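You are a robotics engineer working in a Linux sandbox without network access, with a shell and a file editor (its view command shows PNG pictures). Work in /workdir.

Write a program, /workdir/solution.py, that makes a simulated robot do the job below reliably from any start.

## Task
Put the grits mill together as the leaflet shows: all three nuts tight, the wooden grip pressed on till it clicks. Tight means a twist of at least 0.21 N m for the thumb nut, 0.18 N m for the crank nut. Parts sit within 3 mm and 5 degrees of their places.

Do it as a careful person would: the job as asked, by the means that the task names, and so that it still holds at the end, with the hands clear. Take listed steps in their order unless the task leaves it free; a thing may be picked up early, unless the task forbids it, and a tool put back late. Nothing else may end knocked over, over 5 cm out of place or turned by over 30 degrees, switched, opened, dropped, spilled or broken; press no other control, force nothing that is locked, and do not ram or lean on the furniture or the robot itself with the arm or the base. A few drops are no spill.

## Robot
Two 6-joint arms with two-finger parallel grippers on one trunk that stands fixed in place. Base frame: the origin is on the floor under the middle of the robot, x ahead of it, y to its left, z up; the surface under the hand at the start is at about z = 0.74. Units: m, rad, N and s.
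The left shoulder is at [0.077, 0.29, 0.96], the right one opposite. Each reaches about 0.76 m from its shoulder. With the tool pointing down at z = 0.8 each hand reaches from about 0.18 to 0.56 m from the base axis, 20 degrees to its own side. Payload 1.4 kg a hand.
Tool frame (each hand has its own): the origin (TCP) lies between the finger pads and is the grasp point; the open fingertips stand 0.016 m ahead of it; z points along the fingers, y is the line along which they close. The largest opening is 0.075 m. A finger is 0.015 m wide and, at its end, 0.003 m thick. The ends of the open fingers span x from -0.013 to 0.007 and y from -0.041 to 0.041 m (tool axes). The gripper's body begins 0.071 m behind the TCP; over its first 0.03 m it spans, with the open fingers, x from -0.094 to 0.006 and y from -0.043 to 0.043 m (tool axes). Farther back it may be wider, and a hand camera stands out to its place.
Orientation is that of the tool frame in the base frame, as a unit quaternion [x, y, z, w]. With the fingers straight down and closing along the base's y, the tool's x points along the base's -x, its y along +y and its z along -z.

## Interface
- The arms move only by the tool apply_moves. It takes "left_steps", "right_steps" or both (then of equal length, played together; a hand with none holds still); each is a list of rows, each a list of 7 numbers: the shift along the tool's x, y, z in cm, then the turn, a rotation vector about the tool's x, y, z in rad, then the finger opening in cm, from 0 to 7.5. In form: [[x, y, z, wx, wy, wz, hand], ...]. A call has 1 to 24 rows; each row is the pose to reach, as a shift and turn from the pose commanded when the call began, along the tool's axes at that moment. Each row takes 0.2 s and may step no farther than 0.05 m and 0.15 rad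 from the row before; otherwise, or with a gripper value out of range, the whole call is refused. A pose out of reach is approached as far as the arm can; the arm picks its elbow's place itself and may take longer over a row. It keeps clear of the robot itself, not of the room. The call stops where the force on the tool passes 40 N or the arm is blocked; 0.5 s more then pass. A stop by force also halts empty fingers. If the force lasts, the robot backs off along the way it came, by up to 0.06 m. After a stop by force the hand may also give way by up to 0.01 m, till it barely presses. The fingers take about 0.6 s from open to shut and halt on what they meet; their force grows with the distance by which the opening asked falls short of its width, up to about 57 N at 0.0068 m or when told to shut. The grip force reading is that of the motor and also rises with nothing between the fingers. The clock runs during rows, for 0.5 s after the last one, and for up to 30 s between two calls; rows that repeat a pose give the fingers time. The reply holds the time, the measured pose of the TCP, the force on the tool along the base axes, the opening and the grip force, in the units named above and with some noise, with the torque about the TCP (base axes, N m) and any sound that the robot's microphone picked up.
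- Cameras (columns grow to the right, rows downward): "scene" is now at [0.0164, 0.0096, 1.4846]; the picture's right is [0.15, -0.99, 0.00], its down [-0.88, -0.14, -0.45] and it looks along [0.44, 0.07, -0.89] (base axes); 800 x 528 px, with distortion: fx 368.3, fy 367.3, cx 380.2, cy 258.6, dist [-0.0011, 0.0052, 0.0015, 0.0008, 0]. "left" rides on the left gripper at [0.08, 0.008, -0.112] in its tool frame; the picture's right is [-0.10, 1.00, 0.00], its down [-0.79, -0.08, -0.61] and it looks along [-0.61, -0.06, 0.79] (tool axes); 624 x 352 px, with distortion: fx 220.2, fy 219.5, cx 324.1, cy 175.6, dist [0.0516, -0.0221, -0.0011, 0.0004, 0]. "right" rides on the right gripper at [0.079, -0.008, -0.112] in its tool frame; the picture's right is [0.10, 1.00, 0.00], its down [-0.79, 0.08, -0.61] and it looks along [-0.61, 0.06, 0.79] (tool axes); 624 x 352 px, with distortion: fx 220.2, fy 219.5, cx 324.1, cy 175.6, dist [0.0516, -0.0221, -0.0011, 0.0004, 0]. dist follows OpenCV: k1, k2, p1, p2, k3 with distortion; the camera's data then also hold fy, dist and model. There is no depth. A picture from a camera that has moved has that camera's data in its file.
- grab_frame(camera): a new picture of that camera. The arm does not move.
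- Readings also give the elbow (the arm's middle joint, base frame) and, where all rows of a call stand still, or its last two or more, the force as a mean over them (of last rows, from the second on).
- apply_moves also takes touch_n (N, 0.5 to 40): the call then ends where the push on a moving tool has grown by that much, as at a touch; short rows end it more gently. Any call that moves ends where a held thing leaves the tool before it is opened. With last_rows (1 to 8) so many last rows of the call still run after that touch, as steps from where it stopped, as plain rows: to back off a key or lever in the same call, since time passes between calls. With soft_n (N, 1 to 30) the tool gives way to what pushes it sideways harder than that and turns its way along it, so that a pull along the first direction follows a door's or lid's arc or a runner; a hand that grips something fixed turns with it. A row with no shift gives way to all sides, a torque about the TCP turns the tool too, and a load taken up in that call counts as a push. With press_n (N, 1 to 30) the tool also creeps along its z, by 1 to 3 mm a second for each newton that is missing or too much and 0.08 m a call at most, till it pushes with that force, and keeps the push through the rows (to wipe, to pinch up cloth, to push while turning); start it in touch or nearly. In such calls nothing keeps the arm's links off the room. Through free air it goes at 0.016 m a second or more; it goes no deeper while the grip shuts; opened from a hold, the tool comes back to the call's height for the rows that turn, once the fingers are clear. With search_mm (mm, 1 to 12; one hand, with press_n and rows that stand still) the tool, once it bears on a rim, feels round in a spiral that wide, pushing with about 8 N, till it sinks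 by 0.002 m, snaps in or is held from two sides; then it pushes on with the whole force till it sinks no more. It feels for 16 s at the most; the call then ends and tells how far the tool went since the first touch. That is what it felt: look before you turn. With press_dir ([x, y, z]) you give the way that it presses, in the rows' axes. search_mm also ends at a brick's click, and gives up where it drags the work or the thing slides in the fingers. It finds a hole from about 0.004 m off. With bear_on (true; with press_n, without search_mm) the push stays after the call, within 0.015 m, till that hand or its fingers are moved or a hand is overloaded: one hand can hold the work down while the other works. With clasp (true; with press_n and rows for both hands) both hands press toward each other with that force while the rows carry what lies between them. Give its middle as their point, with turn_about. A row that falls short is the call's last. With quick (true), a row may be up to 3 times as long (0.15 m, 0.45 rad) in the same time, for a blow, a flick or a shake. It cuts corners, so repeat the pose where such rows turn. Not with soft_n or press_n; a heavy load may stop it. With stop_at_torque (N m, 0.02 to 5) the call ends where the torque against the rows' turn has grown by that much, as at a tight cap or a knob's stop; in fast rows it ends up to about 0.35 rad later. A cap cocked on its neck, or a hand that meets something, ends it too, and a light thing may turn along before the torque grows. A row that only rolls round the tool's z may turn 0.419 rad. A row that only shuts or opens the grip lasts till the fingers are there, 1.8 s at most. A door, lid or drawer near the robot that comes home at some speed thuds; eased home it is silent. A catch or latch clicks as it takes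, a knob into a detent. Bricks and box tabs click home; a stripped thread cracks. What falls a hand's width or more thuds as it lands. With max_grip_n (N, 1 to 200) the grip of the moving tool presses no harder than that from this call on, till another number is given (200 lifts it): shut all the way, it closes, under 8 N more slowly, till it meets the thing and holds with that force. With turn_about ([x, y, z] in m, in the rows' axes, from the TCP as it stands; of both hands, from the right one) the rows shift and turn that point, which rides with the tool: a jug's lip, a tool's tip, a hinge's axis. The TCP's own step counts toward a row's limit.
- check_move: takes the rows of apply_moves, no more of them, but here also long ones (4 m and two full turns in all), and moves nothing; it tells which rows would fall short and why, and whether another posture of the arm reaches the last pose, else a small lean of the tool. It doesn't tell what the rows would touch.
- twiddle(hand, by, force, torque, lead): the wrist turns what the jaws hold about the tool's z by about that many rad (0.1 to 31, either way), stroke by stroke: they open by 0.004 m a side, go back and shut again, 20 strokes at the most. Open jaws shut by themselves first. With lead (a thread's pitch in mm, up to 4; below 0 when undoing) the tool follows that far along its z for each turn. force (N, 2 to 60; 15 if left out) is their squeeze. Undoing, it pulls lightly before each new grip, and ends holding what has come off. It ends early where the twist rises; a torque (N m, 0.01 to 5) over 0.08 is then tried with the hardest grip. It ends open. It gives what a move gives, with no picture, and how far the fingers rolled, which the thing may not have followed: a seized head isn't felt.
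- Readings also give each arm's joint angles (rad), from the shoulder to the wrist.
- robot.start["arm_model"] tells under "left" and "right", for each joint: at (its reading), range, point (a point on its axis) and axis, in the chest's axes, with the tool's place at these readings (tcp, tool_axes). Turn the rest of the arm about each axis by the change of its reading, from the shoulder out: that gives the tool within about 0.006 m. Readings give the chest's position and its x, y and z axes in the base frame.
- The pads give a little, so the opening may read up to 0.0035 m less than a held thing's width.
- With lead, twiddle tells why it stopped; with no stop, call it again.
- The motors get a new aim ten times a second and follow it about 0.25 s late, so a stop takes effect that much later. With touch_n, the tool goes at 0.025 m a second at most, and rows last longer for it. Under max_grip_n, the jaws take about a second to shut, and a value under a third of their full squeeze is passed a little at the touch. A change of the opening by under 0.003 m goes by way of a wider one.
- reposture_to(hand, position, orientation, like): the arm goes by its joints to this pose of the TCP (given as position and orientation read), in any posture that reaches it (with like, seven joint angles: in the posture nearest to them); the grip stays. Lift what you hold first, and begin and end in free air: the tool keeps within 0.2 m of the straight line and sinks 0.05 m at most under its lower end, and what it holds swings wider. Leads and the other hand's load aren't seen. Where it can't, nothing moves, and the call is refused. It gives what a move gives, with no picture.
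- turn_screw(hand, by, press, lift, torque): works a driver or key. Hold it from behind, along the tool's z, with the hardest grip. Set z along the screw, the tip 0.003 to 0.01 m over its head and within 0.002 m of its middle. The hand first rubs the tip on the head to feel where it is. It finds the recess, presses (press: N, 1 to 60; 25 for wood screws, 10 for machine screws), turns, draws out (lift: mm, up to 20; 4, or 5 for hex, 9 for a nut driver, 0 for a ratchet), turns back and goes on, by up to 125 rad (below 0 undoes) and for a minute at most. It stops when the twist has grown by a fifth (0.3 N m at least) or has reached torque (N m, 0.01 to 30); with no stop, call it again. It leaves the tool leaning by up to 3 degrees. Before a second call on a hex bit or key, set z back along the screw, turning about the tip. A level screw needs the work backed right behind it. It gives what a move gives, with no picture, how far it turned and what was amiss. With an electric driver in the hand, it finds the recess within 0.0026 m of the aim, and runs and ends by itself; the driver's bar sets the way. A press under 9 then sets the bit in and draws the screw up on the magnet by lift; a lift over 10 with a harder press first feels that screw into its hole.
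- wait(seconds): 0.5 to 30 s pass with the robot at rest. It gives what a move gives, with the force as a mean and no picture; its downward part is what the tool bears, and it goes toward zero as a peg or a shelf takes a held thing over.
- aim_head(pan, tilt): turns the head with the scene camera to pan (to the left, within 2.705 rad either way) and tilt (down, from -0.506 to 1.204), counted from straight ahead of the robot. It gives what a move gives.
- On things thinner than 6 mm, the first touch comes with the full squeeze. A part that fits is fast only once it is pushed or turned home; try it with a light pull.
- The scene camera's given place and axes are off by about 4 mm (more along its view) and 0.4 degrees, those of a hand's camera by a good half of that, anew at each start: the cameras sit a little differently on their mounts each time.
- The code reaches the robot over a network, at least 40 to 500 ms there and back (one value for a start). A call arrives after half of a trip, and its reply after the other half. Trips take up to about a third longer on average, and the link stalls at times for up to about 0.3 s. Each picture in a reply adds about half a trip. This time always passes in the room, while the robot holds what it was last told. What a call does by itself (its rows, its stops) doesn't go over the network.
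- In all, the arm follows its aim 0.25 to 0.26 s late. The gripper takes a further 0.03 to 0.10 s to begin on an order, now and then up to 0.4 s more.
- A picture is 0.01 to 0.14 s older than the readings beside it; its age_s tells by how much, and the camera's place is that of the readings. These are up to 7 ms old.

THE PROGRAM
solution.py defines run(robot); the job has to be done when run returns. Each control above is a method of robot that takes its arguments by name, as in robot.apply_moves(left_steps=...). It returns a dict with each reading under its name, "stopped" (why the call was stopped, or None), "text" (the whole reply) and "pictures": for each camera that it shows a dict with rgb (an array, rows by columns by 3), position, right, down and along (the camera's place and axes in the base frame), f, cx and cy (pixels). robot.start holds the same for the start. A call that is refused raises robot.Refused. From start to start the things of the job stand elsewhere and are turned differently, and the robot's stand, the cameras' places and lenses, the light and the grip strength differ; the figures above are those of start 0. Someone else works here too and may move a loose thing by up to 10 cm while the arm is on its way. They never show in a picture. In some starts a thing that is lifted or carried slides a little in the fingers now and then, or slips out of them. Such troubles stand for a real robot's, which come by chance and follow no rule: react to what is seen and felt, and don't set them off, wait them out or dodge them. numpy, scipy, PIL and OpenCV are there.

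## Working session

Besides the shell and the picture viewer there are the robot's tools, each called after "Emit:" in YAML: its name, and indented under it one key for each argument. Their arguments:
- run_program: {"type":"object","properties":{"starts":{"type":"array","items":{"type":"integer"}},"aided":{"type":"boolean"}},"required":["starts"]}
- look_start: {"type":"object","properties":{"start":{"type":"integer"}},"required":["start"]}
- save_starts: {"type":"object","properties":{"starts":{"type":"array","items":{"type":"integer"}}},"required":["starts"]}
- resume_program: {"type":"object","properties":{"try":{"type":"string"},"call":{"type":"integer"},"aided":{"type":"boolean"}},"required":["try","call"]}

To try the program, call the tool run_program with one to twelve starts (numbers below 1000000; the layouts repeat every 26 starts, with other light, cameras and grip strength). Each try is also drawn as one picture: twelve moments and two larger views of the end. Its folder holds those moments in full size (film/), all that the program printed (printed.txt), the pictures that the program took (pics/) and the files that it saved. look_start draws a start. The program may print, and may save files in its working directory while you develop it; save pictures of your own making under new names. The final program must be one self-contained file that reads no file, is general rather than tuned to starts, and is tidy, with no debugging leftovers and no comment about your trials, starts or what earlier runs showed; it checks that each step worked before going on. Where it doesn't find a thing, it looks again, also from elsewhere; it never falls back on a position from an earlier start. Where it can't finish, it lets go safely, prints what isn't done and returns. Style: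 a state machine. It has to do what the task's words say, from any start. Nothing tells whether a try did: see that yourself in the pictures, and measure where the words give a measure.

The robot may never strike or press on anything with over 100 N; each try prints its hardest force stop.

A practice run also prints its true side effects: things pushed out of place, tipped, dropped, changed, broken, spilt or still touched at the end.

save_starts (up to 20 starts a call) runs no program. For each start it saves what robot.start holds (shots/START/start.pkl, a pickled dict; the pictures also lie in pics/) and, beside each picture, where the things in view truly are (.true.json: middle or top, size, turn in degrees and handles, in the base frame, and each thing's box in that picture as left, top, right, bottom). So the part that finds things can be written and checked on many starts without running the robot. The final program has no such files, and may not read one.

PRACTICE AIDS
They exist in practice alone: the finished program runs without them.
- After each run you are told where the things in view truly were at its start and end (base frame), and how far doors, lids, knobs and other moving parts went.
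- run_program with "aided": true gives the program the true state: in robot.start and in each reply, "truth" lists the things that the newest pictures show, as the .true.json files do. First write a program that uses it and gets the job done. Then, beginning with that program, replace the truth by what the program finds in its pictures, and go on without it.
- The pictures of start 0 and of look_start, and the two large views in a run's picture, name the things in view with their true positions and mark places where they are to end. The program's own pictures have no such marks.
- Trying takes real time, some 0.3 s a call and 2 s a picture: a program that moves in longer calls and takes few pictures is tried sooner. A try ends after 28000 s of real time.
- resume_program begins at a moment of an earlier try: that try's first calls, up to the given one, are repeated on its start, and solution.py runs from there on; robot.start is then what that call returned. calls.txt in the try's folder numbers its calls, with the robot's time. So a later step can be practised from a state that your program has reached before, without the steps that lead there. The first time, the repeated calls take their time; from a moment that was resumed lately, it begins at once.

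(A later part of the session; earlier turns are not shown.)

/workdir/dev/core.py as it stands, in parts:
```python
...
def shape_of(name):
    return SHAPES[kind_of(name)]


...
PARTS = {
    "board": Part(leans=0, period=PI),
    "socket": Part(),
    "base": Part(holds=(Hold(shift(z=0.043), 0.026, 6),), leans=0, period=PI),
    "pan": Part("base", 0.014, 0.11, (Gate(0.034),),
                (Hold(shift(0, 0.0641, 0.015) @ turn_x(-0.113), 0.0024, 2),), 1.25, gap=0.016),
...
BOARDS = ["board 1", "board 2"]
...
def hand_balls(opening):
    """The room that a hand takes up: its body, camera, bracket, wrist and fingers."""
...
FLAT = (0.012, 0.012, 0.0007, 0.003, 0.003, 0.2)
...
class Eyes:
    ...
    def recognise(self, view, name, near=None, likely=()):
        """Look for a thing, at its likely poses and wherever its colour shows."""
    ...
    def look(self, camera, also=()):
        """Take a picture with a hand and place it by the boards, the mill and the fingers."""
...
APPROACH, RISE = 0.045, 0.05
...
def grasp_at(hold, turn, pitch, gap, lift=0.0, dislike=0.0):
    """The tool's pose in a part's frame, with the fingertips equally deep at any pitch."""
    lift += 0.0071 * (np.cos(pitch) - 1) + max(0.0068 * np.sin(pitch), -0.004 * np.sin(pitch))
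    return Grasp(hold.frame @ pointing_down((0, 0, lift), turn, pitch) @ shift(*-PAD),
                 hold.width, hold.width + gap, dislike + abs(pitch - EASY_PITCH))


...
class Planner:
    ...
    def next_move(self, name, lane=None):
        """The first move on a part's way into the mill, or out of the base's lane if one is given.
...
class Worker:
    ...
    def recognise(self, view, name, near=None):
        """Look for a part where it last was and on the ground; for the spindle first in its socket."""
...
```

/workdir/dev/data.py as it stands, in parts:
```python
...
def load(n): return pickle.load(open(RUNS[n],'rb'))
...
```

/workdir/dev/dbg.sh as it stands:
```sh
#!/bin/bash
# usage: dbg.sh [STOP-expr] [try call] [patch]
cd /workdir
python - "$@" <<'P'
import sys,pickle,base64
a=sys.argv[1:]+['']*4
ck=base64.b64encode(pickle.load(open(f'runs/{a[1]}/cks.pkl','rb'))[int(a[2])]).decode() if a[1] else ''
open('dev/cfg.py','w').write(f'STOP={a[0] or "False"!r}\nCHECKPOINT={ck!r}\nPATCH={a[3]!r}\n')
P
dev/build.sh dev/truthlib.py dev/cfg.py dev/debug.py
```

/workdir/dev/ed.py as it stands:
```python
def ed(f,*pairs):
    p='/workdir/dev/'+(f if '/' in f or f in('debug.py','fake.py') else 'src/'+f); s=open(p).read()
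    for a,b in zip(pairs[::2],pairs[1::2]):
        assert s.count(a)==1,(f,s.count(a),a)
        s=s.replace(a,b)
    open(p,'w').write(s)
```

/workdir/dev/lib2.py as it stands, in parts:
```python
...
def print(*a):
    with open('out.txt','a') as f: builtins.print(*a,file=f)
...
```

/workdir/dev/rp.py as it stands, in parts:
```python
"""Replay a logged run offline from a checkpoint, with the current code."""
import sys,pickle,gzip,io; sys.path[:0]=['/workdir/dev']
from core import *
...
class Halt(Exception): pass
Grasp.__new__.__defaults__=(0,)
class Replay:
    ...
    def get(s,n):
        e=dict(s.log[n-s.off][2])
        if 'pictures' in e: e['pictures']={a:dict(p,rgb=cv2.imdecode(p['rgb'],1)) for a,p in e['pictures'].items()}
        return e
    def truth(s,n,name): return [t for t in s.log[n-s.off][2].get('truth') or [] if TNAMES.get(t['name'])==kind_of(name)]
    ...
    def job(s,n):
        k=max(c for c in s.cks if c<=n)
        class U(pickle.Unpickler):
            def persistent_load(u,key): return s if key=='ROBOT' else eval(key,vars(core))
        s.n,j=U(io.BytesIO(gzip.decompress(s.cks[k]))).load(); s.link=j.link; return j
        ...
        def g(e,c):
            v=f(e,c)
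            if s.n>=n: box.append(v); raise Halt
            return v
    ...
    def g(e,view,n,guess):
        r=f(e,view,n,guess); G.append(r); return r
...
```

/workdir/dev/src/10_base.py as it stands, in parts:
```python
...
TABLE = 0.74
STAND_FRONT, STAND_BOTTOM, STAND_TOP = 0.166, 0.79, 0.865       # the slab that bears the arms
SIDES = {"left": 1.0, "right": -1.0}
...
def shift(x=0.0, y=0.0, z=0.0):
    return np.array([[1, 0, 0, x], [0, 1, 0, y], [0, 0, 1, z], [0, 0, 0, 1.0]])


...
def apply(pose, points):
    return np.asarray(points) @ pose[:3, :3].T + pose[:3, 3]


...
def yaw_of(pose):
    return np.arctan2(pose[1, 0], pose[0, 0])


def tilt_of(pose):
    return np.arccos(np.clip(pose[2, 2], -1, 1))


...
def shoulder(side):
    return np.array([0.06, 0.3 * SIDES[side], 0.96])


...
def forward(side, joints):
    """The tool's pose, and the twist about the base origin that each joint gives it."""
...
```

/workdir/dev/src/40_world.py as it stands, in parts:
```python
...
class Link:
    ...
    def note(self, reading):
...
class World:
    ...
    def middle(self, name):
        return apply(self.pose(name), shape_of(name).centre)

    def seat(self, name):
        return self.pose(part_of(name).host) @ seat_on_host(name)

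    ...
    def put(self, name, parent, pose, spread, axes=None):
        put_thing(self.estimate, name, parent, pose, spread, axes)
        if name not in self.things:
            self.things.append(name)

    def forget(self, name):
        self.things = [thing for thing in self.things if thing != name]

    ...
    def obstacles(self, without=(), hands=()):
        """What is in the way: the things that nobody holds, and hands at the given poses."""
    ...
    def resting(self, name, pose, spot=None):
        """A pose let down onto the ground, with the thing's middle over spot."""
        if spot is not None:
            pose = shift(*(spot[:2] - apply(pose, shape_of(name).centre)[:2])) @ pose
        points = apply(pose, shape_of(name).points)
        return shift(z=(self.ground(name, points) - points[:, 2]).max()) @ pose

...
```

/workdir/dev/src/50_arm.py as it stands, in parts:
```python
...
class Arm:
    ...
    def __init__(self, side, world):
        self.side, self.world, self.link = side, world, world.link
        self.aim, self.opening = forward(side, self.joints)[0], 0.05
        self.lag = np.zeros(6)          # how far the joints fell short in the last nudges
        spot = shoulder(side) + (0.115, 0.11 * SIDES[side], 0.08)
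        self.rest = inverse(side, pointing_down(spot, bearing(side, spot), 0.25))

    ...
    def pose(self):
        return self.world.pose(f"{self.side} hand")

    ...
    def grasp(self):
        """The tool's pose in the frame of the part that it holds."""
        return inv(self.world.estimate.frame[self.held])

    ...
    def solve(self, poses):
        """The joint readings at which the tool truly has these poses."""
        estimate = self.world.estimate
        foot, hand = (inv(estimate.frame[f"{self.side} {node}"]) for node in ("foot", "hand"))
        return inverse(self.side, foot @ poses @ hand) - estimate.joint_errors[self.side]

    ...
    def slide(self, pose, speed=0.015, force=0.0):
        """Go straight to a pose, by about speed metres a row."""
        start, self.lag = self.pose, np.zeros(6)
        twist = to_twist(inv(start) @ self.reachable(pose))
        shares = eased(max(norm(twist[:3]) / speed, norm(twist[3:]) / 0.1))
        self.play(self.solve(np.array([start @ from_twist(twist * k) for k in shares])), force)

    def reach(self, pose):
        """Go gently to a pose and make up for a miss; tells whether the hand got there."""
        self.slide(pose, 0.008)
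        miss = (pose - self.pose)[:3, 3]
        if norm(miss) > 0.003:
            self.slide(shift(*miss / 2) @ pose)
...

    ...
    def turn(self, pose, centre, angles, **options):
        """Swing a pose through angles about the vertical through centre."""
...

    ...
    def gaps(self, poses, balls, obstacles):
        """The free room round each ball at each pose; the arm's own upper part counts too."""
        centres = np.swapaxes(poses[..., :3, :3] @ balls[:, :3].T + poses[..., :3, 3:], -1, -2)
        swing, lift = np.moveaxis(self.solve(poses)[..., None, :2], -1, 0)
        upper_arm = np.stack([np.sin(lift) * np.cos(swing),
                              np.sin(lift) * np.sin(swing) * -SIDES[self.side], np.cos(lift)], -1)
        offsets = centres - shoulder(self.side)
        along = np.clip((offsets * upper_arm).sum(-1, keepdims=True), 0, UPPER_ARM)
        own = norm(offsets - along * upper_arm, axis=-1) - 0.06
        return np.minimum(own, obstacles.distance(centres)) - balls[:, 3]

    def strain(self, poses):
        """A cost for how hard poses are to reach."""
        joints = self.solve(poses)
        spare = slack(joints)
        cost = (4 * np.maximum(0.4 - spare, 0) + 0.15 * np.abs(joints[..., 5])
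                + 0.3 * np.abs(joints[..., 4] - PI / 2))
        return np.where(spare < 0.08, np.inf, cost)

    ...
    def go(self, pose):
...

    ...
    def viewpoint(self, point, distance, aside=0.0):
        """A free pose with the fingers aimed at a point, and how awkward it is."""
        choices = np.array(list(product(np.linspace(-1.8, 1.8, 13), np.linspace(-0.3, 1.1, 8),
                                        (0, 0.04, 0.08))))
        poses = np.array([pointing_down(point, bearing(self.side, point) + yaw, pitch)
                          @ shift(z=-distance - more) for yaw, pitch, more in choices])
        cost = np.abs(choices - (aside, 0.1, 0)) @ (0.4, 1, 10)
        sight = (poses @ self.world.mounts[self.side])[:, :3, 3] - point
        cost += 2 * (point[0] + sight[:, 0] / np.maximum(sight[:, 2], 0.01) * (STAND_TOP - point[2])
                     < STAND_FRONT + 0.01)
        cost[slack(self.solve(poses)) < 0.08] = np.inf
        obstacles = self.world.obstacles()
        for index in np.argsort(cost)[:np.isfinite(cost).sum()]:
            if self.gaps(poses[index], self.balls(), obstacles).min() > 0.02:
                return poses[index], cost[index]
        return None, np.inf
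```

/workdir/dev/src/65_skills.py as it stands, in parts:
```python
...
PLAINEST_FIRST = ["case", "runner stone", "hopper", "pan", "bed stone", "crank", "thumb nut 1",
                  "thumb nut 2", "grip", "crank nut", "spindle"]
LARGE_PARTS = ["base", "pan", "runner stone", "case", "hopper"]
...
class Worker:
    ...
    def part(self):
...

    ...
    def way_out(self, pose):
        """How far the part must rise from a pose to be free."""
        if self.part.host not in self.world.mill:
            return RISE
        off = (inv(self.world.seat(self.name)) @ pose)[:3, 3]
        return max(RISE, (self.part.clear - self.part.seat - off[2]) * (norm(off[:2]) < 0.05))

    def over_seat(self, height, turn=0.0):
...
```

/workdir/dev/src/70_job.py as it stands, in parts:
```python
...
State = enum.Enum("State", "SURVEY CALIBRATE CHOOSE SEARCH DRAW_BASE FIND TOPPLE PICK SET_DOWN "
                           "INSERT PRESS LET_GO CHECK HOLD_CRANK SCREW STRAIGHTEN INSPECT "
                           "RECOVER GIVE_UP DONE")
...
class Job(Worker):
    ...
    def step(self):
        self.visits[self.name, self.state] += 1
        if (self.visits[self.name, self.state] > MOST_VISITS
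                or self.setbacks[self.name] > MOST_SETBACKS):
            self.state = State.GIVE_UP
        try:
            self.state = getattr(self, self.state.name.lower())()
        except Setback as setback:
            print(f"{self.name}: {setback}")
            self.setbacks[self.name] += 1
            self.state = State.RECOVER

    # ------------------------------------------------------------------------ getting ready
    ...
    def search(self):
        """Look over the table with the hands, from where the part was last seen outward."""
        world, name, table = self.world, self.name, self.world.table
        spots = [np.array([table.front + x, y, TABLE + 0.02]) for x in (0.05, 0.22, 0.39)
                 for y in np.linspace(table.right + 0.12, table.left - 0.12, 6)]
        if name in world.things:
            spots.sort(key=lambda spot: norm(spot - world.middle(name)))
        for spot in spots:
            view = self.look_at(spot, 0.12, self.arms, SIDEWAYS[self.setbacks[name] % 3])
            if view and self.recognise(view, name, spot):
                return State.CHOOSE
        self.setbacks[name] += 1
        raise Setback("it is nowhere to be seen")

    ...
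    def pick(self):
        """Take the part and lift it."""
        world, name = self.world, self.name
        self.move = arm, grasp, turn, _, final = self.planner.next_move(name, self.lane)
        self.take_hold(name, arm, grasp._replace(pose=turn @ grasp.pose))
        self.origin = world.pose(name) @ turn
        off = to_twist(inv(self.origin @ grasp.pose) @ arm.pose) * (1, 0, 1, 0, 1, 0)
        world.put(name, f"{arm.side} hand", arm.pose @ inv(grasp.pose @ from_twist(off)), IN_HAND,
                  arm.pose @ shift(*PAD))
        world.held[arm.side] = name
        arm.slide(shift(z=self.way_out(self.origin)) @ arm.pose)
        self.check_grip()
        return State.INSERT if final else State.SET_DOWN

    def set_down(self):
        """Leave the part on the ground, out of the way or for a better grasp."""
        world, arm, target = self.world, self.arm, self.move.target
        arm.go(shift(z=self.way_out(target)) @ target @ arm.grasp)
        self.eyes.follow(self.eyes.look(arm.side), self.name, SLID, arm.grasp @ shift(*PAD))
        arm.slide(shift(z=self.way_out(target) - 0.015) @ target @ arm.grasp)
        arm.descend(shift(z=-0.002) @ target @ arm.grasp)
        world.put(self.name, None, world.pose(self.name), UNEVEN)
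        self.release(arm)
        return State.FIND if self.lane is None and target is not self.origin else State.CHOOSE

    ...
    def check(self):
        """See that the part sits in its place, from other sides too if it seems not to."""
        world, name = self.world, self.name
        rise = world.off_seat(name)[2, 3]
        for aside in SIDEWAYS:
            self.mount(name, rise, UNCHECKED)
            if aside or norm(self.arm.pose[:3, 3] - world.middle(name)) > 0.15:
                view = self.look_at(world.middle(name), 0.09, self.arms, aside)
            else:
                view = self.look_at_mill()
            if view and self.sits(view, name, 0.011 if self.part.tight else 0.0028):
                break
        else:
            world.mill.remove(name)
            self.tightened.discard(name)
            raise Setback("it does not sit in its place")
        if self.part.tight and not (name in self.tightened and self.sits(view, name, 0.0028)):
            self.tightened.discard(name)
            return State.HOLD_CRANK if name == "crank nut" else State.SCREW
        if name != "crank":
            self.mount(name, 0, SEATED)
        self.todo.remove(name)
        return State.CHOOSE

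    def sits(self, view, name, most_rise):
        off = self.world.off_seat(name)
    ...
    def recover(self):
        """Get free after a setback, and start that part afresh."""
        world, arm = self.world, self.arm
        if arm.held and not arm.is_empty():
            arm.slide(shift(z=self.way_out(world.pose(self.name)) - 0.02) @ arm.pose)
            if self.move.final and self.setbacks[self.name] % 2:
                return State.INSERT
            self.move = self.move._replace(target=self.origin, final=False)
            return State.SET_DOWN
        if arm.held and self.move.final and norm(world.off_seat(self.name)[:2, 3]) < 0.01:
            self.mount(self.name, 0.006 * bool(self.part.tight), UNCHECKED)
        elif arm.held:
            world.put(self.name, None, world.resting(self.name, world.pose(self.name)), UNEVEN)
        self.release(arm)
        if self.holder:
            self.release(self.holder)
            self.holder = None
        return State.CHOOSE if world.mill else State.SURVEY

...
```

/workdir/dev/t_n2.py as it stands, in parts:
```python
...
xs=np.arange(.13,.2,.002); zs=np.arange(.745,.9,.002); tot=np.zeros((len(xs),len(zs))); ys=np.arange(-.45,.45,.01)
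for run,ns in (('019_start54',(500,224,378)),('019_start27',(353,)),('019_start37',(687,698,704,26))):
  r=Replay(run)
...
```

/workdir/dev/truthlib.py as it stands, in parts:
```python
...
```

```bash
cd /workdir/dev; python - <<'E'
from ed import ed
ed('65_skills.py','''        """How far the part must rise from a pose to be free."""
        if self.part.host not in self.world.mill:
            return RISE
        off = (inv(self.world.seat(self.name)) @ pose)[:3, 3]
        return max(RISE, (self.part.clear - self.part.seat - off[2]) * (norm(off[:2]) < 0.05))
''','''        """The shift that frees the part from a pose, in the mill or under the stand too."""
        rise = RISE
        if self.part.host in self.world.mill:
            off = (inv(self.world.seat(self.name)) @ pose)[:3, 3]
            rise = max(RISE, (self.part.clear - self.part.seat - off[2]) * (norm(off[:2]) < 0.05))
        under = STAND_FRONT + 0.005 - apply(pose, shape_of(self.name).points)[:, 0].min()
        return shift(1.5 * max(under, 0), 0, rise)
''')
ed('70_job.py','arm.slide(shift(z=self.way_out(self.origin)) @ arm.pose)','arm.slide(self.way_out(self.origin) @ arm.pose)',
'arm.go(shift(z=self.way_out(target)) @ target @ arm.grasp)','arm.go(self.way_out(target) @ target @ arm.grasp)',
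'arm.slide(shift(z=self.way_out(target) - 0.015) @ target @ arm.grasp)','arm.slide(shift(z=-0.015) @ self.way_out(target) @ target @ arm.grasp)',
'arm.slide(shift(z=self.way_out(world.pose(self.name)) - 0.02) @ arm.pose)','arm.slide(shift(z=-0.02) @ self.way_out(world.pose(self.name)) @ arm.pose)',
'for x in (0.05, 0.22, 0.39)','for x in (-0.02, 0.18, 0.38)')
ed('50_arm.py','np.linspace(-0.3, 1.1, 8)','np.linspace(-0.9, 1.1, 11)')
E
./build.sh; cat > /tmp/a.py <<'E'
import sys; sys.path[:0]=['/workdir/dev']
from rp import *
r=Replay('019_start37')
j=r.job(598); w=j.world; print([ (w.middle(b),yaw_of(w.pose(b))) for b in BOARDS])
for xy in [(0.168,-0.373),(0.163,-0.368),(0.173,-0.368),(0.163,-0.378),(0.168,-0.35),(0.168,-0.3),(0.18,-0.3)]:
    w.put('crank nut',None,w.resting('crank nut',np.eye(4),np.array(xy)),FLAT)
    try:
        m=j.planner.next_move('crank nut'); T=w.pose('crank nut')@m.turn@m.grasp.pose; print(xy,m.arm.side,m.grasp.dislike,m.grasp.opening,m.final,m.target[:3,3],T[:3,2],m.arm.solve(T))
    except Setback as e:
        print(xy,e); a=j.arms[1]; ob=w.obstacles(['crank nut']); B=hand_balls(.033)
        for p in (-.22,-.34,-.46,-.58):
            T=w.pose('crank nut')@grasp_at(PARTS['crank nut'].holds[0],0,p,.008,.0075).pose; g=a.gaps(T,B,ob); k=(g/np.clip(.4*B[:,3],.0006,.006)).argmin(); print('   ',p,a.strain(T),a.strain(shift(z=.05)@T),g[k],B[k],apply(T,B[k,:3]))
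    for a in j.arms:
        P,c=a.viewpoint(w.middle('crank nut'),0.068)
        if P is not None: print('   view',round(c,2),(P@w.mounts[a.side])[:3,3],P[:3,2])
E
python /tmp/a.py
```

```text
[(array([ 0.34 , -0.262,  0.745]), np.float64(1.5673102284637024)), (array([0.379, 0.325, 0.745]), np.float64(1.5348981448197554))]
(0.168, -0.373) right 1.0500000000000005 0.033 False [ 0.322 -0.176  0.75 ] [-0.333  0.    -0.943] [-0.295  0.414  2.52   0.495  1.689 -0.315]
   view 1.64 [ 0.272 -0.17   0.897] [-0.275 -0.583 -0.765]
   view 0.84 [ 0.185 -0.38   0.944] [-0.479 -0.003 -0.878]
(0.163, -0.368) right 1.5450000000000004 0.033 False [ 0.322 -0.176  0.75 ] [-0.444  0.    -0.896] [-0.257  0.511  2.443  0.595  1.706 -0.267]
   view 1.84 [ 0.279 -0.143  0.848] [-0.339 -0.706 -0.622]
   view 1.04 [ 0.219 -0.374  0.937] [-0.644 -0.011 -0.765]
(0.173, -0.368) right 0.9300000000000006 0.033 False [ 0.322 -0.176  0.75 ] [-0.218  0.    -0.976] [-0.292  0.302  2.61   0.402  1.654 -0.32 ]
   view 1.64 [ 0.276 -0.164  0.897] [-0.27  -0.585 -0.765]
   view 0.84 [ 0.19  -0.374  0.944] [-0.479 -0.028 -0.878]
(0.163, -0.378) right 1.5450000000000004 0.033 False [ 0.322 -0.176  0.75 ] [-0.444  0.    -0.896] [-0.3    0.516  2.432  0.597  1.725 -0.306]
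   view 1.84 [ 0.28  -0.154  0.848] [-0.34  -0.706 -0.622]
   view 1.04 [ 0.218 -0.387  0.937] [-0.643  0.031 -0.765]
(0.168, -0.35) right 1.0500000000000005 0.033 False [ 0.322 -0.176  0.75 ] [-0.333  0.    -0.943] [-0.188  0.403  2.542  0.492  1.654 -0.213]
   view 1.64 [ 0.271 -0.147  0.897] [-0.272 -0.584 -0.765]
   view 1.0 [ 0.198 -0.371  0.98 ] [-0.435  0.201 -0.878]
(0.168, -0.3) no grasp brings the crank nut on
    -0.22 0.02875942852239386 0.004622049540600638 -0.00487627669501289 [ 0.087 -0.009 -0.121  0.021] [ 0.11  -0.309  0.903]
    -0.34 0.002748171489848916 0.0023779389340512326 -0.0018075479364190131 [-0.045  0.025 -0.032  0.008] [ 0.222 -0.275  0.781]
    -0.46 0.0028683136094815494 0.0023569802421665783 -0.0009981358766802968 [-0.045  0.025 -0.032  0.008] [ 0.225 -0.275  0.775]
    -0.58 0.0028787780689880924 0.0023629195975418504 -0.0008647184922674564 [-0.042  0.027 -0.045  0.011] [ 0.23  -0.273  0.78 ]
   view 1.56 [ 0.32  -0.139  0.823] [-0.518 -0.588 -0.622]
   view 1.0 [ 0.204 -0.307  0.98 ] [-0.479  0.    -0.878]
(0.18, -0.3) no grasp brings the crank nut on
    -0.22 0.004510635314335574 0.004343243060068098 -0.002980667906400513 [ 0.087 -0.009 -0.121  0.021] [ 0.122 -0.309  0.913]
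    -0.34 0.002336567170057089 0.002261070356581808 -0.0014935228262557953 [-0.036  0.022 -0.021  0.006] [ 0.222 -0.278  0.784]
    -0.46 0.0021348053734157953 0.0016512344096044794 -0.0015563565131616304 [-0.036  0.022 -0.021  0.006] [ 0.223 -0.278  0.779]
    -0.58 0.002170183799398387 0.0016805538026558953 -0.000974781729775491 [-0.029  0.022 -0.021  0.006] [ 0.218 -0.278  0.778]
   view 1.36 [ 0.317 -0.151  0.876] [-0.416 -0.492 -0.765]
   view 0.6 [ 0.197 -0.307  0.954] [-0.479  0.    -0.878]
```

```bash
cd /workdir/runs; for d in 019_start*/; do awk -v d=$d '/^#/{s=$0} /^>>>/{print d, s, "|", substr($0,1,110)}' $d/out.txt; done | grep -v "together" | cut -c10-190; cd ../dev; OMP_NUM_THREADS=1 timeout 560 python fake.py 11 16 6 12 2>&1 | cut -c1-500
```

```text
32/ #197 t407 cpu54 INSERT case | >>> case: the base is not where it was
32/ #244 t502 cpu61 INSERT thumb nut 1 | >>> thumb nut 1: it does not go on
32/ #361 t689 cpu80 INSERT thumb nut 1 | >>> thumb nut 1: it does not go on
32/ #507 t943 cpu104 INSERT thumb nut 1 | >>> thumb nut 1: the base is not where it was
32/ #657 t1260 cpu116 PICK thumb nut 2 | >>> thumb nut 2: it is not where it was
32/ #1050 t2108 cpu168 INSPECT grip | >>> Not seen in place: crank
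37/ #47 t118 cpu17 PICK pan | >>> pan: the fingers do not have it
37/ #601 t1422 cpu161 SEARCH crank nut | >>> crank nut: it is nowhere to be seen
37/ #692 t1669 cpu198 PICK crank nut | >>> crank nut: no grasp brings the crank nut on
37/ #698 t1682 cpu200 PICK crank nut | >>> crank nut: no grasp brings the crank nut on
37/ #704 t1696 cpu201 PICK crank nut | >>> crank nut: no grasp brings the crank nut on
56/ #289 t674 cpu64 INSERT case | >>> case: the right arm stopped: stopped in row 7 (right hand): the held thing left the tool; the commanded po
56/ #364 t846 cpu76 SCREW thumb nut 1 | >>> thumb nut 1: the fingers do not have it
57/ #100 t230 cpu45 PICK bed stone | >>> bed stone: the left arm stopped: stopped in row 7 (left hand): the held thing left the tool; the commanded
57/ #702 t1413 cpu128 HOLD_CRANK crank nut | >>> crank nut: the fingers do not have it
57/ #720 t1455 cpu134 HOLD_CRANK crank nut | >>> crank nut: the right arm does not reach that far
57/ #734 t1491 cpu140 HOLD_CRANK crank nut | >>> crank nut: the right arm does not reach that far
60/ #70 t206 cpu42 DRAW_BASE base | >>> base: the left arm stopped: stopped in row 4 (left hand): the held thing left the tool; the commanded pose
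60/ #655 t1616 cpu133 HOLD_CRANK crank nut | >>> crank nut: the fingers do not have it
60/ #687 t1702 cpu144 HOLD_CRANK crank nut | >>> crank nut: the right arm does not reach that far
60/ #697 t1731 cpu149 HOLD_CRANK crank nut | >>> crank nut: the fingers do not have it
60/ #712 t1777 cpu156 HOLD_CRANK crank nut | >>> crank nut: the fingers do not have it
60/ #730 t1824 cpu161 HOLD_CRANK crank nut | >>> crank nut: the fingers do not have it
61/ #46 t123 cpu24 DRAW_BASE base | >>> base: the right arm stopped: stopped in row 8 (right hand): the arm was blocked; the commanded pose is now
61/ #698 t1532 cpu116 HOLD_CRANK crank nut | >>> crank nut: the fingers do not have it
61/ #713 t1568 cpu122 HOLD_CRANK crank nut | >>> crank nut: the fingers do not have it
61/ #731 t1612 cpu127 HOLD_CRANK crank nut | >>> crank nut: the fingers do not have it
61/ #749 t1656 cpu131 HOLD_CRANK crank nut | >>> crank nut: the fingers do not have it
61/ #767 t1699 cpu136 HOLD_CRANK crank nut | >>> crank nut: the fingers do not have it
64/ #578 t1182 cpu115 HOLD_CRANK crank nut | >>> crank nut: the right arm does not reach that far
64/ #599 t1226 cpu126 HOLD_CRANK crank nut | >>> crank nut: the right arm does not reach that far
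67/ #462 t939 cpu68 PICK hopper | >>> hopper: the right arm stopped: stopped in row 7 (right hand): the held thing left the tool; the commanded 
68/ #74 t186 cpu46 INSERT pan | >>> pan: the left arm stopped: stopped in row 8 (left hand): the held thing left the tool; the commanded pose 
68/ #292 t588 cpu87 PICK case | >>> case: the right arm stopped: stopped in row 8 (right hand): the held thing left the tool; the commanded po
68/ #671 t1388 cpu240 SET_DOWN crank nut | >>> crank nut: the right arm stopped: stopped in row 12 (right hand): the held thing left the tool; the comman
68/ #707 t1495 cpu278 INSERT crank nut | >>> crank nut: it does not go on
68/ #831 t1681 cpu297 SET_DOWN crank nut | >>> crank nut: the left arm stopped: stopped in row 10 (left hand): the held thing left the tool; the commande
68/ #843 t1704 cpu300 PICK crank nut | >>> crank nut: no grasp brings the crank nut on
72/ #138 t292 cpu38 PICK runner stone | >>> runner stone: the left arm stopped: out of reach
72/ #363 t779 cpu74 PICK thumb nut 2 | >>> thumb nut 2: the left arm stopped: out of reach
72/ #379 t821 cpu76 PICK thumb nut 2 | >>> thumb nut 2: the left arm stopped: out of reach
72/ #627 t1378 cpu116 HOLD_CRANK crank nut | >>> crank nut: the left arm does not reach that far
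11 885s 387c 95p cpu101 panL beeL36 speL rueR72 caeR24 th1L72>(12s) th1L ~r th2R24 ~l horL crkL crtR84>(17s) crtL ~l H1.0/-1.3 ~l0/-1.3 ~l H1.0/0.0 ~l0/-2.6 grpL60 OK
16 898s 400c 97p cpu121 horR>(20s) DRAGr0:12cm[ 0.37 -0.07] panL beeL speL12 rueR36 caeR12 th1R12 ~l0/-2.6 th2R12 ~r horR crkR24 crtR164>(27s) crtL72(11s) ~r H1.0/-2.4 ~r0/-2.4 ~r H1.0/0.0 ~r grpR OK
6 777s 344c 88p cpu119 panL beeL12 speL rueL12 caeR24 th1R12 ~r th2L36 ~l0/-2.4 horL crkR12 crtR12 ~l H1.0/0.0 ~l grpR140>(63s) grpR OK
12 866s 384c 95p cpu101 panL36 beeL36 speL12 rueR36 caeR36 th1R100>(35s) th1L72>(14s) th1L12 ~r0/-2.6 th2R12 ~r0/-2.6 horR36 crkR crtR ~r H1. ~r0/-1.9 ~r H1.0/-0.8 ~l12/-0.8 ~r H1.0/0.0 ~r0/-2.6 grpR12 OK
```

```bash
cd /workdir/dev; cat > /tmp/a.py <<'E'
import sys,glob,os; sys.path[:0]=['/workdir/dev']
from rp import *
class Far:
    def distance(s,c): return np.full(c.shape[:-1],9.)
for run in sorted(glob.glob('/workdir/runs/019_*/')):
    r=Replay(run.split('/')[-2]); j=r.job(0); worst=[]
    for n,(c,k,e) in enumerate(r.log):
        if c=='grab_frame': continue
        for a in j.arms:
            if a.side+'_steps' not in k: continue
            q=np.delete(e[a.side+'_joint angles'],2); T=forward(a.side,q)[0]; B=hand_balls(.04); g=a.gaps(T,B,Far())
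            worst.append((round(g.min(),3),n))
            if 'out of reach' in e['text']: print(n,[l for l in e['text'].split('\n') if 'reach' in l],q,T[:3,3],g.min(),B[g.argmin()])
    print(run[-12:],[(float(a),b) for a,b in sorted(worst)[:3]])
E
python /tmp/a.py
```

```text
019_start27/ [(0.028, 201), (0.034, 24), (0.035, 235)]
019_start32/ [(0.035, 186), (0.036, 2), (0.036, 4)]
019_start37/ [(0.008, 634), (0.011, 608), (0.012, 607)]
019_start54/ [(0.012, 97), (0.035, 94), (0.035, 338)]
019_start56/ [(0.036, 2), (0.036, 4), (0.036, 15)]
019_start57/ [(0.034, 210), (0.034, 254), (0.035, 722)]
019_start60/ [(0.034, 657), (0.036, 2), (0.036, 3)]
019_start61/ [(0.033, 246), (0.035, 65), (0.036, 6)]
019_start64/ [(0.036, 4), (0.036, 15), (0.036, 23)]
019_start67/ [(0.034, 545), (0.035, 546), (0.036, 2)]
019_start68/ [(0.015, 611), (0.034, 287), (0.036, 3)]
139 ["left hand out of reach, approached as far as the arm can: row 3 (row 3: the arm would meet the robot's body; short by 0.004 m and 0.122 rad)"] [-0.276 -0.159  2.487  0.675  1.595  0.133] [0.241 0.349 0.852] 0.0035336222880786063 [ 0.087  0.009 -0.121  0.021]
370 ["left hand out of reach, approached as far as the arm can: row 3 (row 3: the arm would meet the robot's body; short by 0.008 m and 0.017 rad)"] [ 1.269  1.147  0.833  1.155  1.634 -1.855] [ 0.266 -0.184  0.789] 0.1639132156212167 [-0.044  0.    -0.23   0.05 ]
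387 ["left hand out of reach, approached as far as the arm can: row 1 (row 1: the arm would meet the robot's body; short by 0.014 m and 0.017 rad)"] [ 1.272  1.169  0.829  1.134  1.63  -1.859] [ 0.264 -0.187  0.779] 0.1640498201002062 [-0.044  0.    -0.23   0.05 ]
019_start72/ [(0.004, 139), (0.006, 137), (0.007, 141)]
```

```bash
cd /workdir/dev; cat > /tmp/a.py <<'E'
import sys,glob,os; sys.path[:0]=['/workdir/dev']
from rp import *
for run in sorted(glob.glob('/workdir/runs/01[6-9]_*/')):
    try: log=pickle.load(open(run+'log.pkl','rb'))
    except Exception: continue
    worst=[]
    for n,(c,k,e) in enumerate(log):
        if c=='grab_frame': continue
        for side in SIDES:
            if side+'_steps' not in k: continue
            q=np.delete(e[side+'_joint angles'],2); T=forward(side,q)[0]; B=hand_balls(round(e[side+'_grip_width'],3)); P=apply(T,B[:,:3]); x,y,z=P.T
            g=np.hypot(np.hypot(np.maximum(x-.16,0),z-np.clip(z,.797,.859)),np.maximum(abs(y)-.46,0))-B[:,3]; i=g.argmin()
            worst.append((round(g.min(),3),n,B[i]))
            if 'out of reach' in e['text']: print(n,[l[60:] for l in e['text'].split('\n') if 'reach' in l],T[:3,3],g.min(),B[i],P[i])
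    print(run[-12:],' '.join(f'{a}@{b}{c}' for a,b,c in sorted(worst,key=lambda w:w[0])[:2] if a<.04))
E
python /tmp/a.py
```

```text
Traceback (most recent call last):
  File "/tmp/a.py", line 10, in <module>
    if side+'_steps' not in k: continue
       ^^^^^^^^^^^^^^^^^^^^^^
ValueError: The truth value of an array with more than one element is ambiguous. Use a.any() or a.all()
```

```bash
cd /workdir/dev; sed -i "s/if c=='grab_frame': continue/if c!='apply_moves' or not isinstance(k,dict): continue/" /tmp/a.py; python /tmp/a.py
```

```text
/016_start0/ 
/017_start0/ 0.035@61[ 0.087  0.009 -0.121  0.021] 0.036@60[ 0.087  0.009 -0.121  0.021]
017_start14/ 
017_start17/ 0.022@178[ 0.087  0.009 -0.121  0.021] 0.022@179[ 0.087  0.009 -0.121  0.021]
017_start22/ 0.015@290[-0.082 -0.035 -0.06   0.014] 0.017@291[-0.082 -0.028 -0.06   0.014]
018_start28/ 
018_start29/ 0.027@190[ 0.087  0.009 -0.121  0.021] 0.028@189[ 0.087  0.009 -0.121  0.021]
018_start30/ 0.015@53[ 0.087 -0.009 -0.121  0.021] 0.016@54[ 0.087 -0.009 -0.121  0.021]
018_start31/ 
018_start33/ 0.019@892[ 0.087 -0.009 -0.121  0.021] 0.02@293[ 0.087  0.009 -0.121  0.021]
018_start34/ 0.02@572[ 0.087 -0.009 -0.121  0.021] 0.025@381[ 0.087  0.009 -0.121  0.021]
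018_start35/ 
018_start38/ 
018_start41/ 
018_start42/ 0.012@584[ 0.087 -0.009 -0.121  0.021] 0.013@583[ 0.087 -0.009 -0.121  0.021]
018_start44/ 0.02@388[ 0.087 -0.009 -0.121  0.021] 0.02@389[ 0.087 -0.009 -0.121  0.021]
018_start46/ 
019_start27/ -0.002@436[-0.033 -0.039 -0.088  0.021] -0.001@437[-0.033 -0.039 -0.088  0.021]
019_start32/ 0.008@852[ 0.087 -0.009 -0.121  0.021] 0.019@854[ 0.087 -0.009 -0.121  0.021]
019_start37/ 0.012@416[-0.012  0.039 -0.088  0.021] 0.012@417[-0.012  0.039 -0.088  0.021]
019_start54/ 0.008@167[ 0.087  0.009 -0.121  0.021] 0.009@102[-0.012  0.039 -0.088  0.021]
019_start56/ 0.038@706[ 0.087 -0.009 -0.121  0.021]
019_start57/ 0.024@104[ 0.087  0.009 -0.121  0.021] 0.024@105[ 0.087  0.009 -0.121  0.021]
019_start60/ 0.014@578[ 0.087 -0.009 -0.121  0.021] 0.025@415[ 0.087  0.009 -0.121  0.021]
019_start61/ 
019_start64/ 0.023@355[ 0.087 -0.009 -0.121  0.021] 0.024@357[ 0.087 -0.009 -0.121  0.021]
019_start67/ 0.003@353[-0.075 -0.039 -0.089  0.021] 0.007@354[-0.075 -0.039 -0.089  0.021]
019_start68/ -0.003@684[ 0.087 -0.009 -0.121  0.021] 0.008@206[-0.012  0.039 -0.088  0.021]
139 ["w 3 (row 3: the arm would meet the robot's body; short by 0.004 m and 0.122 rad)"] [0.241 0.349 0.852] 0.061806059308045114 [ 0.     0.03  -0.021  0.006] [0.226 0.375 0.873]
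370 ["w 3 (row 3: the arm would meet the robot's body; short by 0.008 m and 0.017 rad)"] [ 0.266 -0.184  0.789] 0.005593597609109003 [-0.082 -0.035 -0.06   0.014] [ 0.18  -0.151  0.844]
387 ["w 1 (row 1: the arm would meet the robot's body; short by 0.014 m and 0.017 rad)"] [ 0.264 -0.187  0.779] 0.0031168793285048964 [-0.075 -0.039 -0.088  0.021] [ 0.184 -0.15   0.863]
019_start72/ 0.003@387[-0.075 -0.039 -0.088  0.021] 0.006@370[-0.082 -0.035 -0.06   0.014]
```

```bash
cd /workdir/dev; python - <<'E'
from ed import ed
ed('50_arm.py','axis=-1) - 0.06\n','axis=-1) - 0.068\n',
'''        spot = shoulder(side) + (0.115''','''        self.mishaps = []               # the postures in which the present part went wrong
        spot = shoulder(side) + (0.115''',
'''        """A cost for how hard poses are to reach."""''','''        """A cost for how hard poses are to reach, and for how like those that went wrong."""''',
'''        return np.where(spare < 0.08, np.inf, cost)''','''        for mishap in self.mishaps:
            cost += np.exp(-(norm(joints - mishap, axis=-1) / 0.5) ** 2)
        return np.where(spare < 0.08, np.inf, cost)''')
ed('70_job.py','''            self.state = State.RECOVER
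''','''            self.arm.mishaps.append(self.arm.joints)
            self.state = State.RECOVER
''','''        self.todo.remove(name)
''','''        self.todo.remove(name)
        for arm in self.arms:
            arm.mishaps.clear()
''')
ed('10_base.py','0.166, 0.79, 0.865','0.168, 0.79, 0.866')
E
sed -i 's/^Grasp.__new__.__defaults__=(0,)/Grasp.__new__.__defaults__=(0,); Arm.mishaps=[]/' rp.py
./build.sh;  cat > /tmp/a.py <<'E'
import sys; sys.path[:0]=['/workdir/dev']
from rp import *
r=Replay('019_start37')
j=r.job(598); w=j.world
for xy in [(0.168,-0.373),(0.163,-0.368),(0.173,-0.368),(0.163,-0.378),(0.158,-0.373)]:
    w.put('crank nut',None,w.resting('crank nut',np.eye(4),np.array(xy)),FLAT)
    try:
        m=j.planner.next_move('crank nut'); T=w.pose('crank nut')@m.turn@m.grasp.pose; print(xy,m.arm.side,m.grasp.dislike,m.grasp.opening,m.final,m.target[:3,3],T[:3,2],T[:3,3],m.arm.solve(T))
    except Setback as e: print(xy,e)
    P,c=j.arms[1].viewpoint(w.middle('crank nut'),0.068); print('   view',round(c,2),(P@w.mounts['right'])[:3,3],P[:3,2])
for n,(c,k,e) in enumerate(r.log):
    if n>598 and c=='grab_frame' and k['camera']!='scene' and r.truth(n,'crank nut'):
        j=r.job(n-1); w=j.world; w.forget('crank nut'); r.n=n-1; j.link.note(r.get(n-1)); v=j.eyes.look(k['camera']); ok=j.recognise(v,'crank nut',np.array([.2,-.35,.75])); print(n,ok,w.pose(v.camera)[:3,3],ok and (w.middle('crank nut'),round(np.degrees(tilt_of(w.pose('crank nut'))))))
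E
python /tmp/a.py
```

```text
(0.168, -0.373) right 1.0500000000000005 0.033 False [ 0.322 -0.176  0.75 ] [-0.333  0.    -0.943] [ 0.169 -0.373  0.762] [-0.295  0.414  2.52   0.495  1.689 -0.315]
   view 0.84 [ 0.185 -0.38   0.944] [-0.479 -0.003 -0.878]
(0.163, -0.368) right 1.5450000000000004 0.033 False [ 0.322 -0.176  0.75 ] [-0.444  0.    -0.896] [ 0.165 -0.368  0.764] [-0.257  0.511  2.443  0.595  1.706 -0.267]
   view 1.04 [ 0.219 -0.374  0.937] [-0.644 -0.011 -0.765]
(0.173, -0.368) right 0.9300000000000006 0.033 False [ 0.322 -0.176  0.75 ] [-0.218  0.    -0.976] [ 0.173 -0.368  0.761] [-0.292  0.302  2.61   0.402  1.654 -0.32 ]
   view 0.84 [ 0.19  -0.374  0.944] [-0.479 -0.028 -0.878]
(0.163, -0.378) right 1.5450000000000004 0.033 False [ 0.322 -0.176  0.75 ] [-0.444  0.    -0.896] [ 0.165 -0.378  0.764] [-0.3    0.516  2.432  0.597  1.725 -0.306]
   view 1.04 [ 0.218 -0.387  0.937] [-0.643  0.031 -0.765]
(0.158, -0.373) no grasp brings the crank nut on
   view 1.32 [ 0.233 -0.406  0.968] [-0.607  0.215 -0.765]
619 True [0.181 0.203 0.986] (array([ 0.168, -0.348,  0.753]), 99)
635 False [ 0.15  -0.303  0.985] False
660 False [0.16  0.387 0.984] False
687 True [ 0.159 -0.241  0.987] (array([ 0.165, -0.375,  0.753]), 90)
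692 False [ 0.155 -0.384  0.988] False
698 True [ 0.157 -0.387  0.989] (array([ 0.164, -0.378,  0.753]), 101)
704 True [ 0.157 -0.386  0.989] (array([ 0.166, -0.376,  0.753]), 90)
```

```bash
cd /workdir; dev/dbg.sh "sum(job.setbacks.values())>6"; python -c "import ast;ast.parse(open('solution.py').read())"; cd dev; OMP_NUM_THREADS=1 timeout 400 python fake.py 0 13 2>&1 | cut -c1-400
```

```text
0 783s 353c 88p cpu64 panL beeL speL rueL12 caeR24 th1R12 ~l th2R12 ~l horR12 crkR crtR60>(11s) crtL ~l H0.8/0.0 ~l grpR OK
13 792s 358c 92p cpu44 horR>(14s) DRAGl0:9cm[0.4  0.07] panL36 beeL speL24 rueL12 caeR48 th1L ~l th2R12 ~l horR24 crkR12 crtR12 ~l H1.0/0.0 ~l0/-2.6 grpR OK
```

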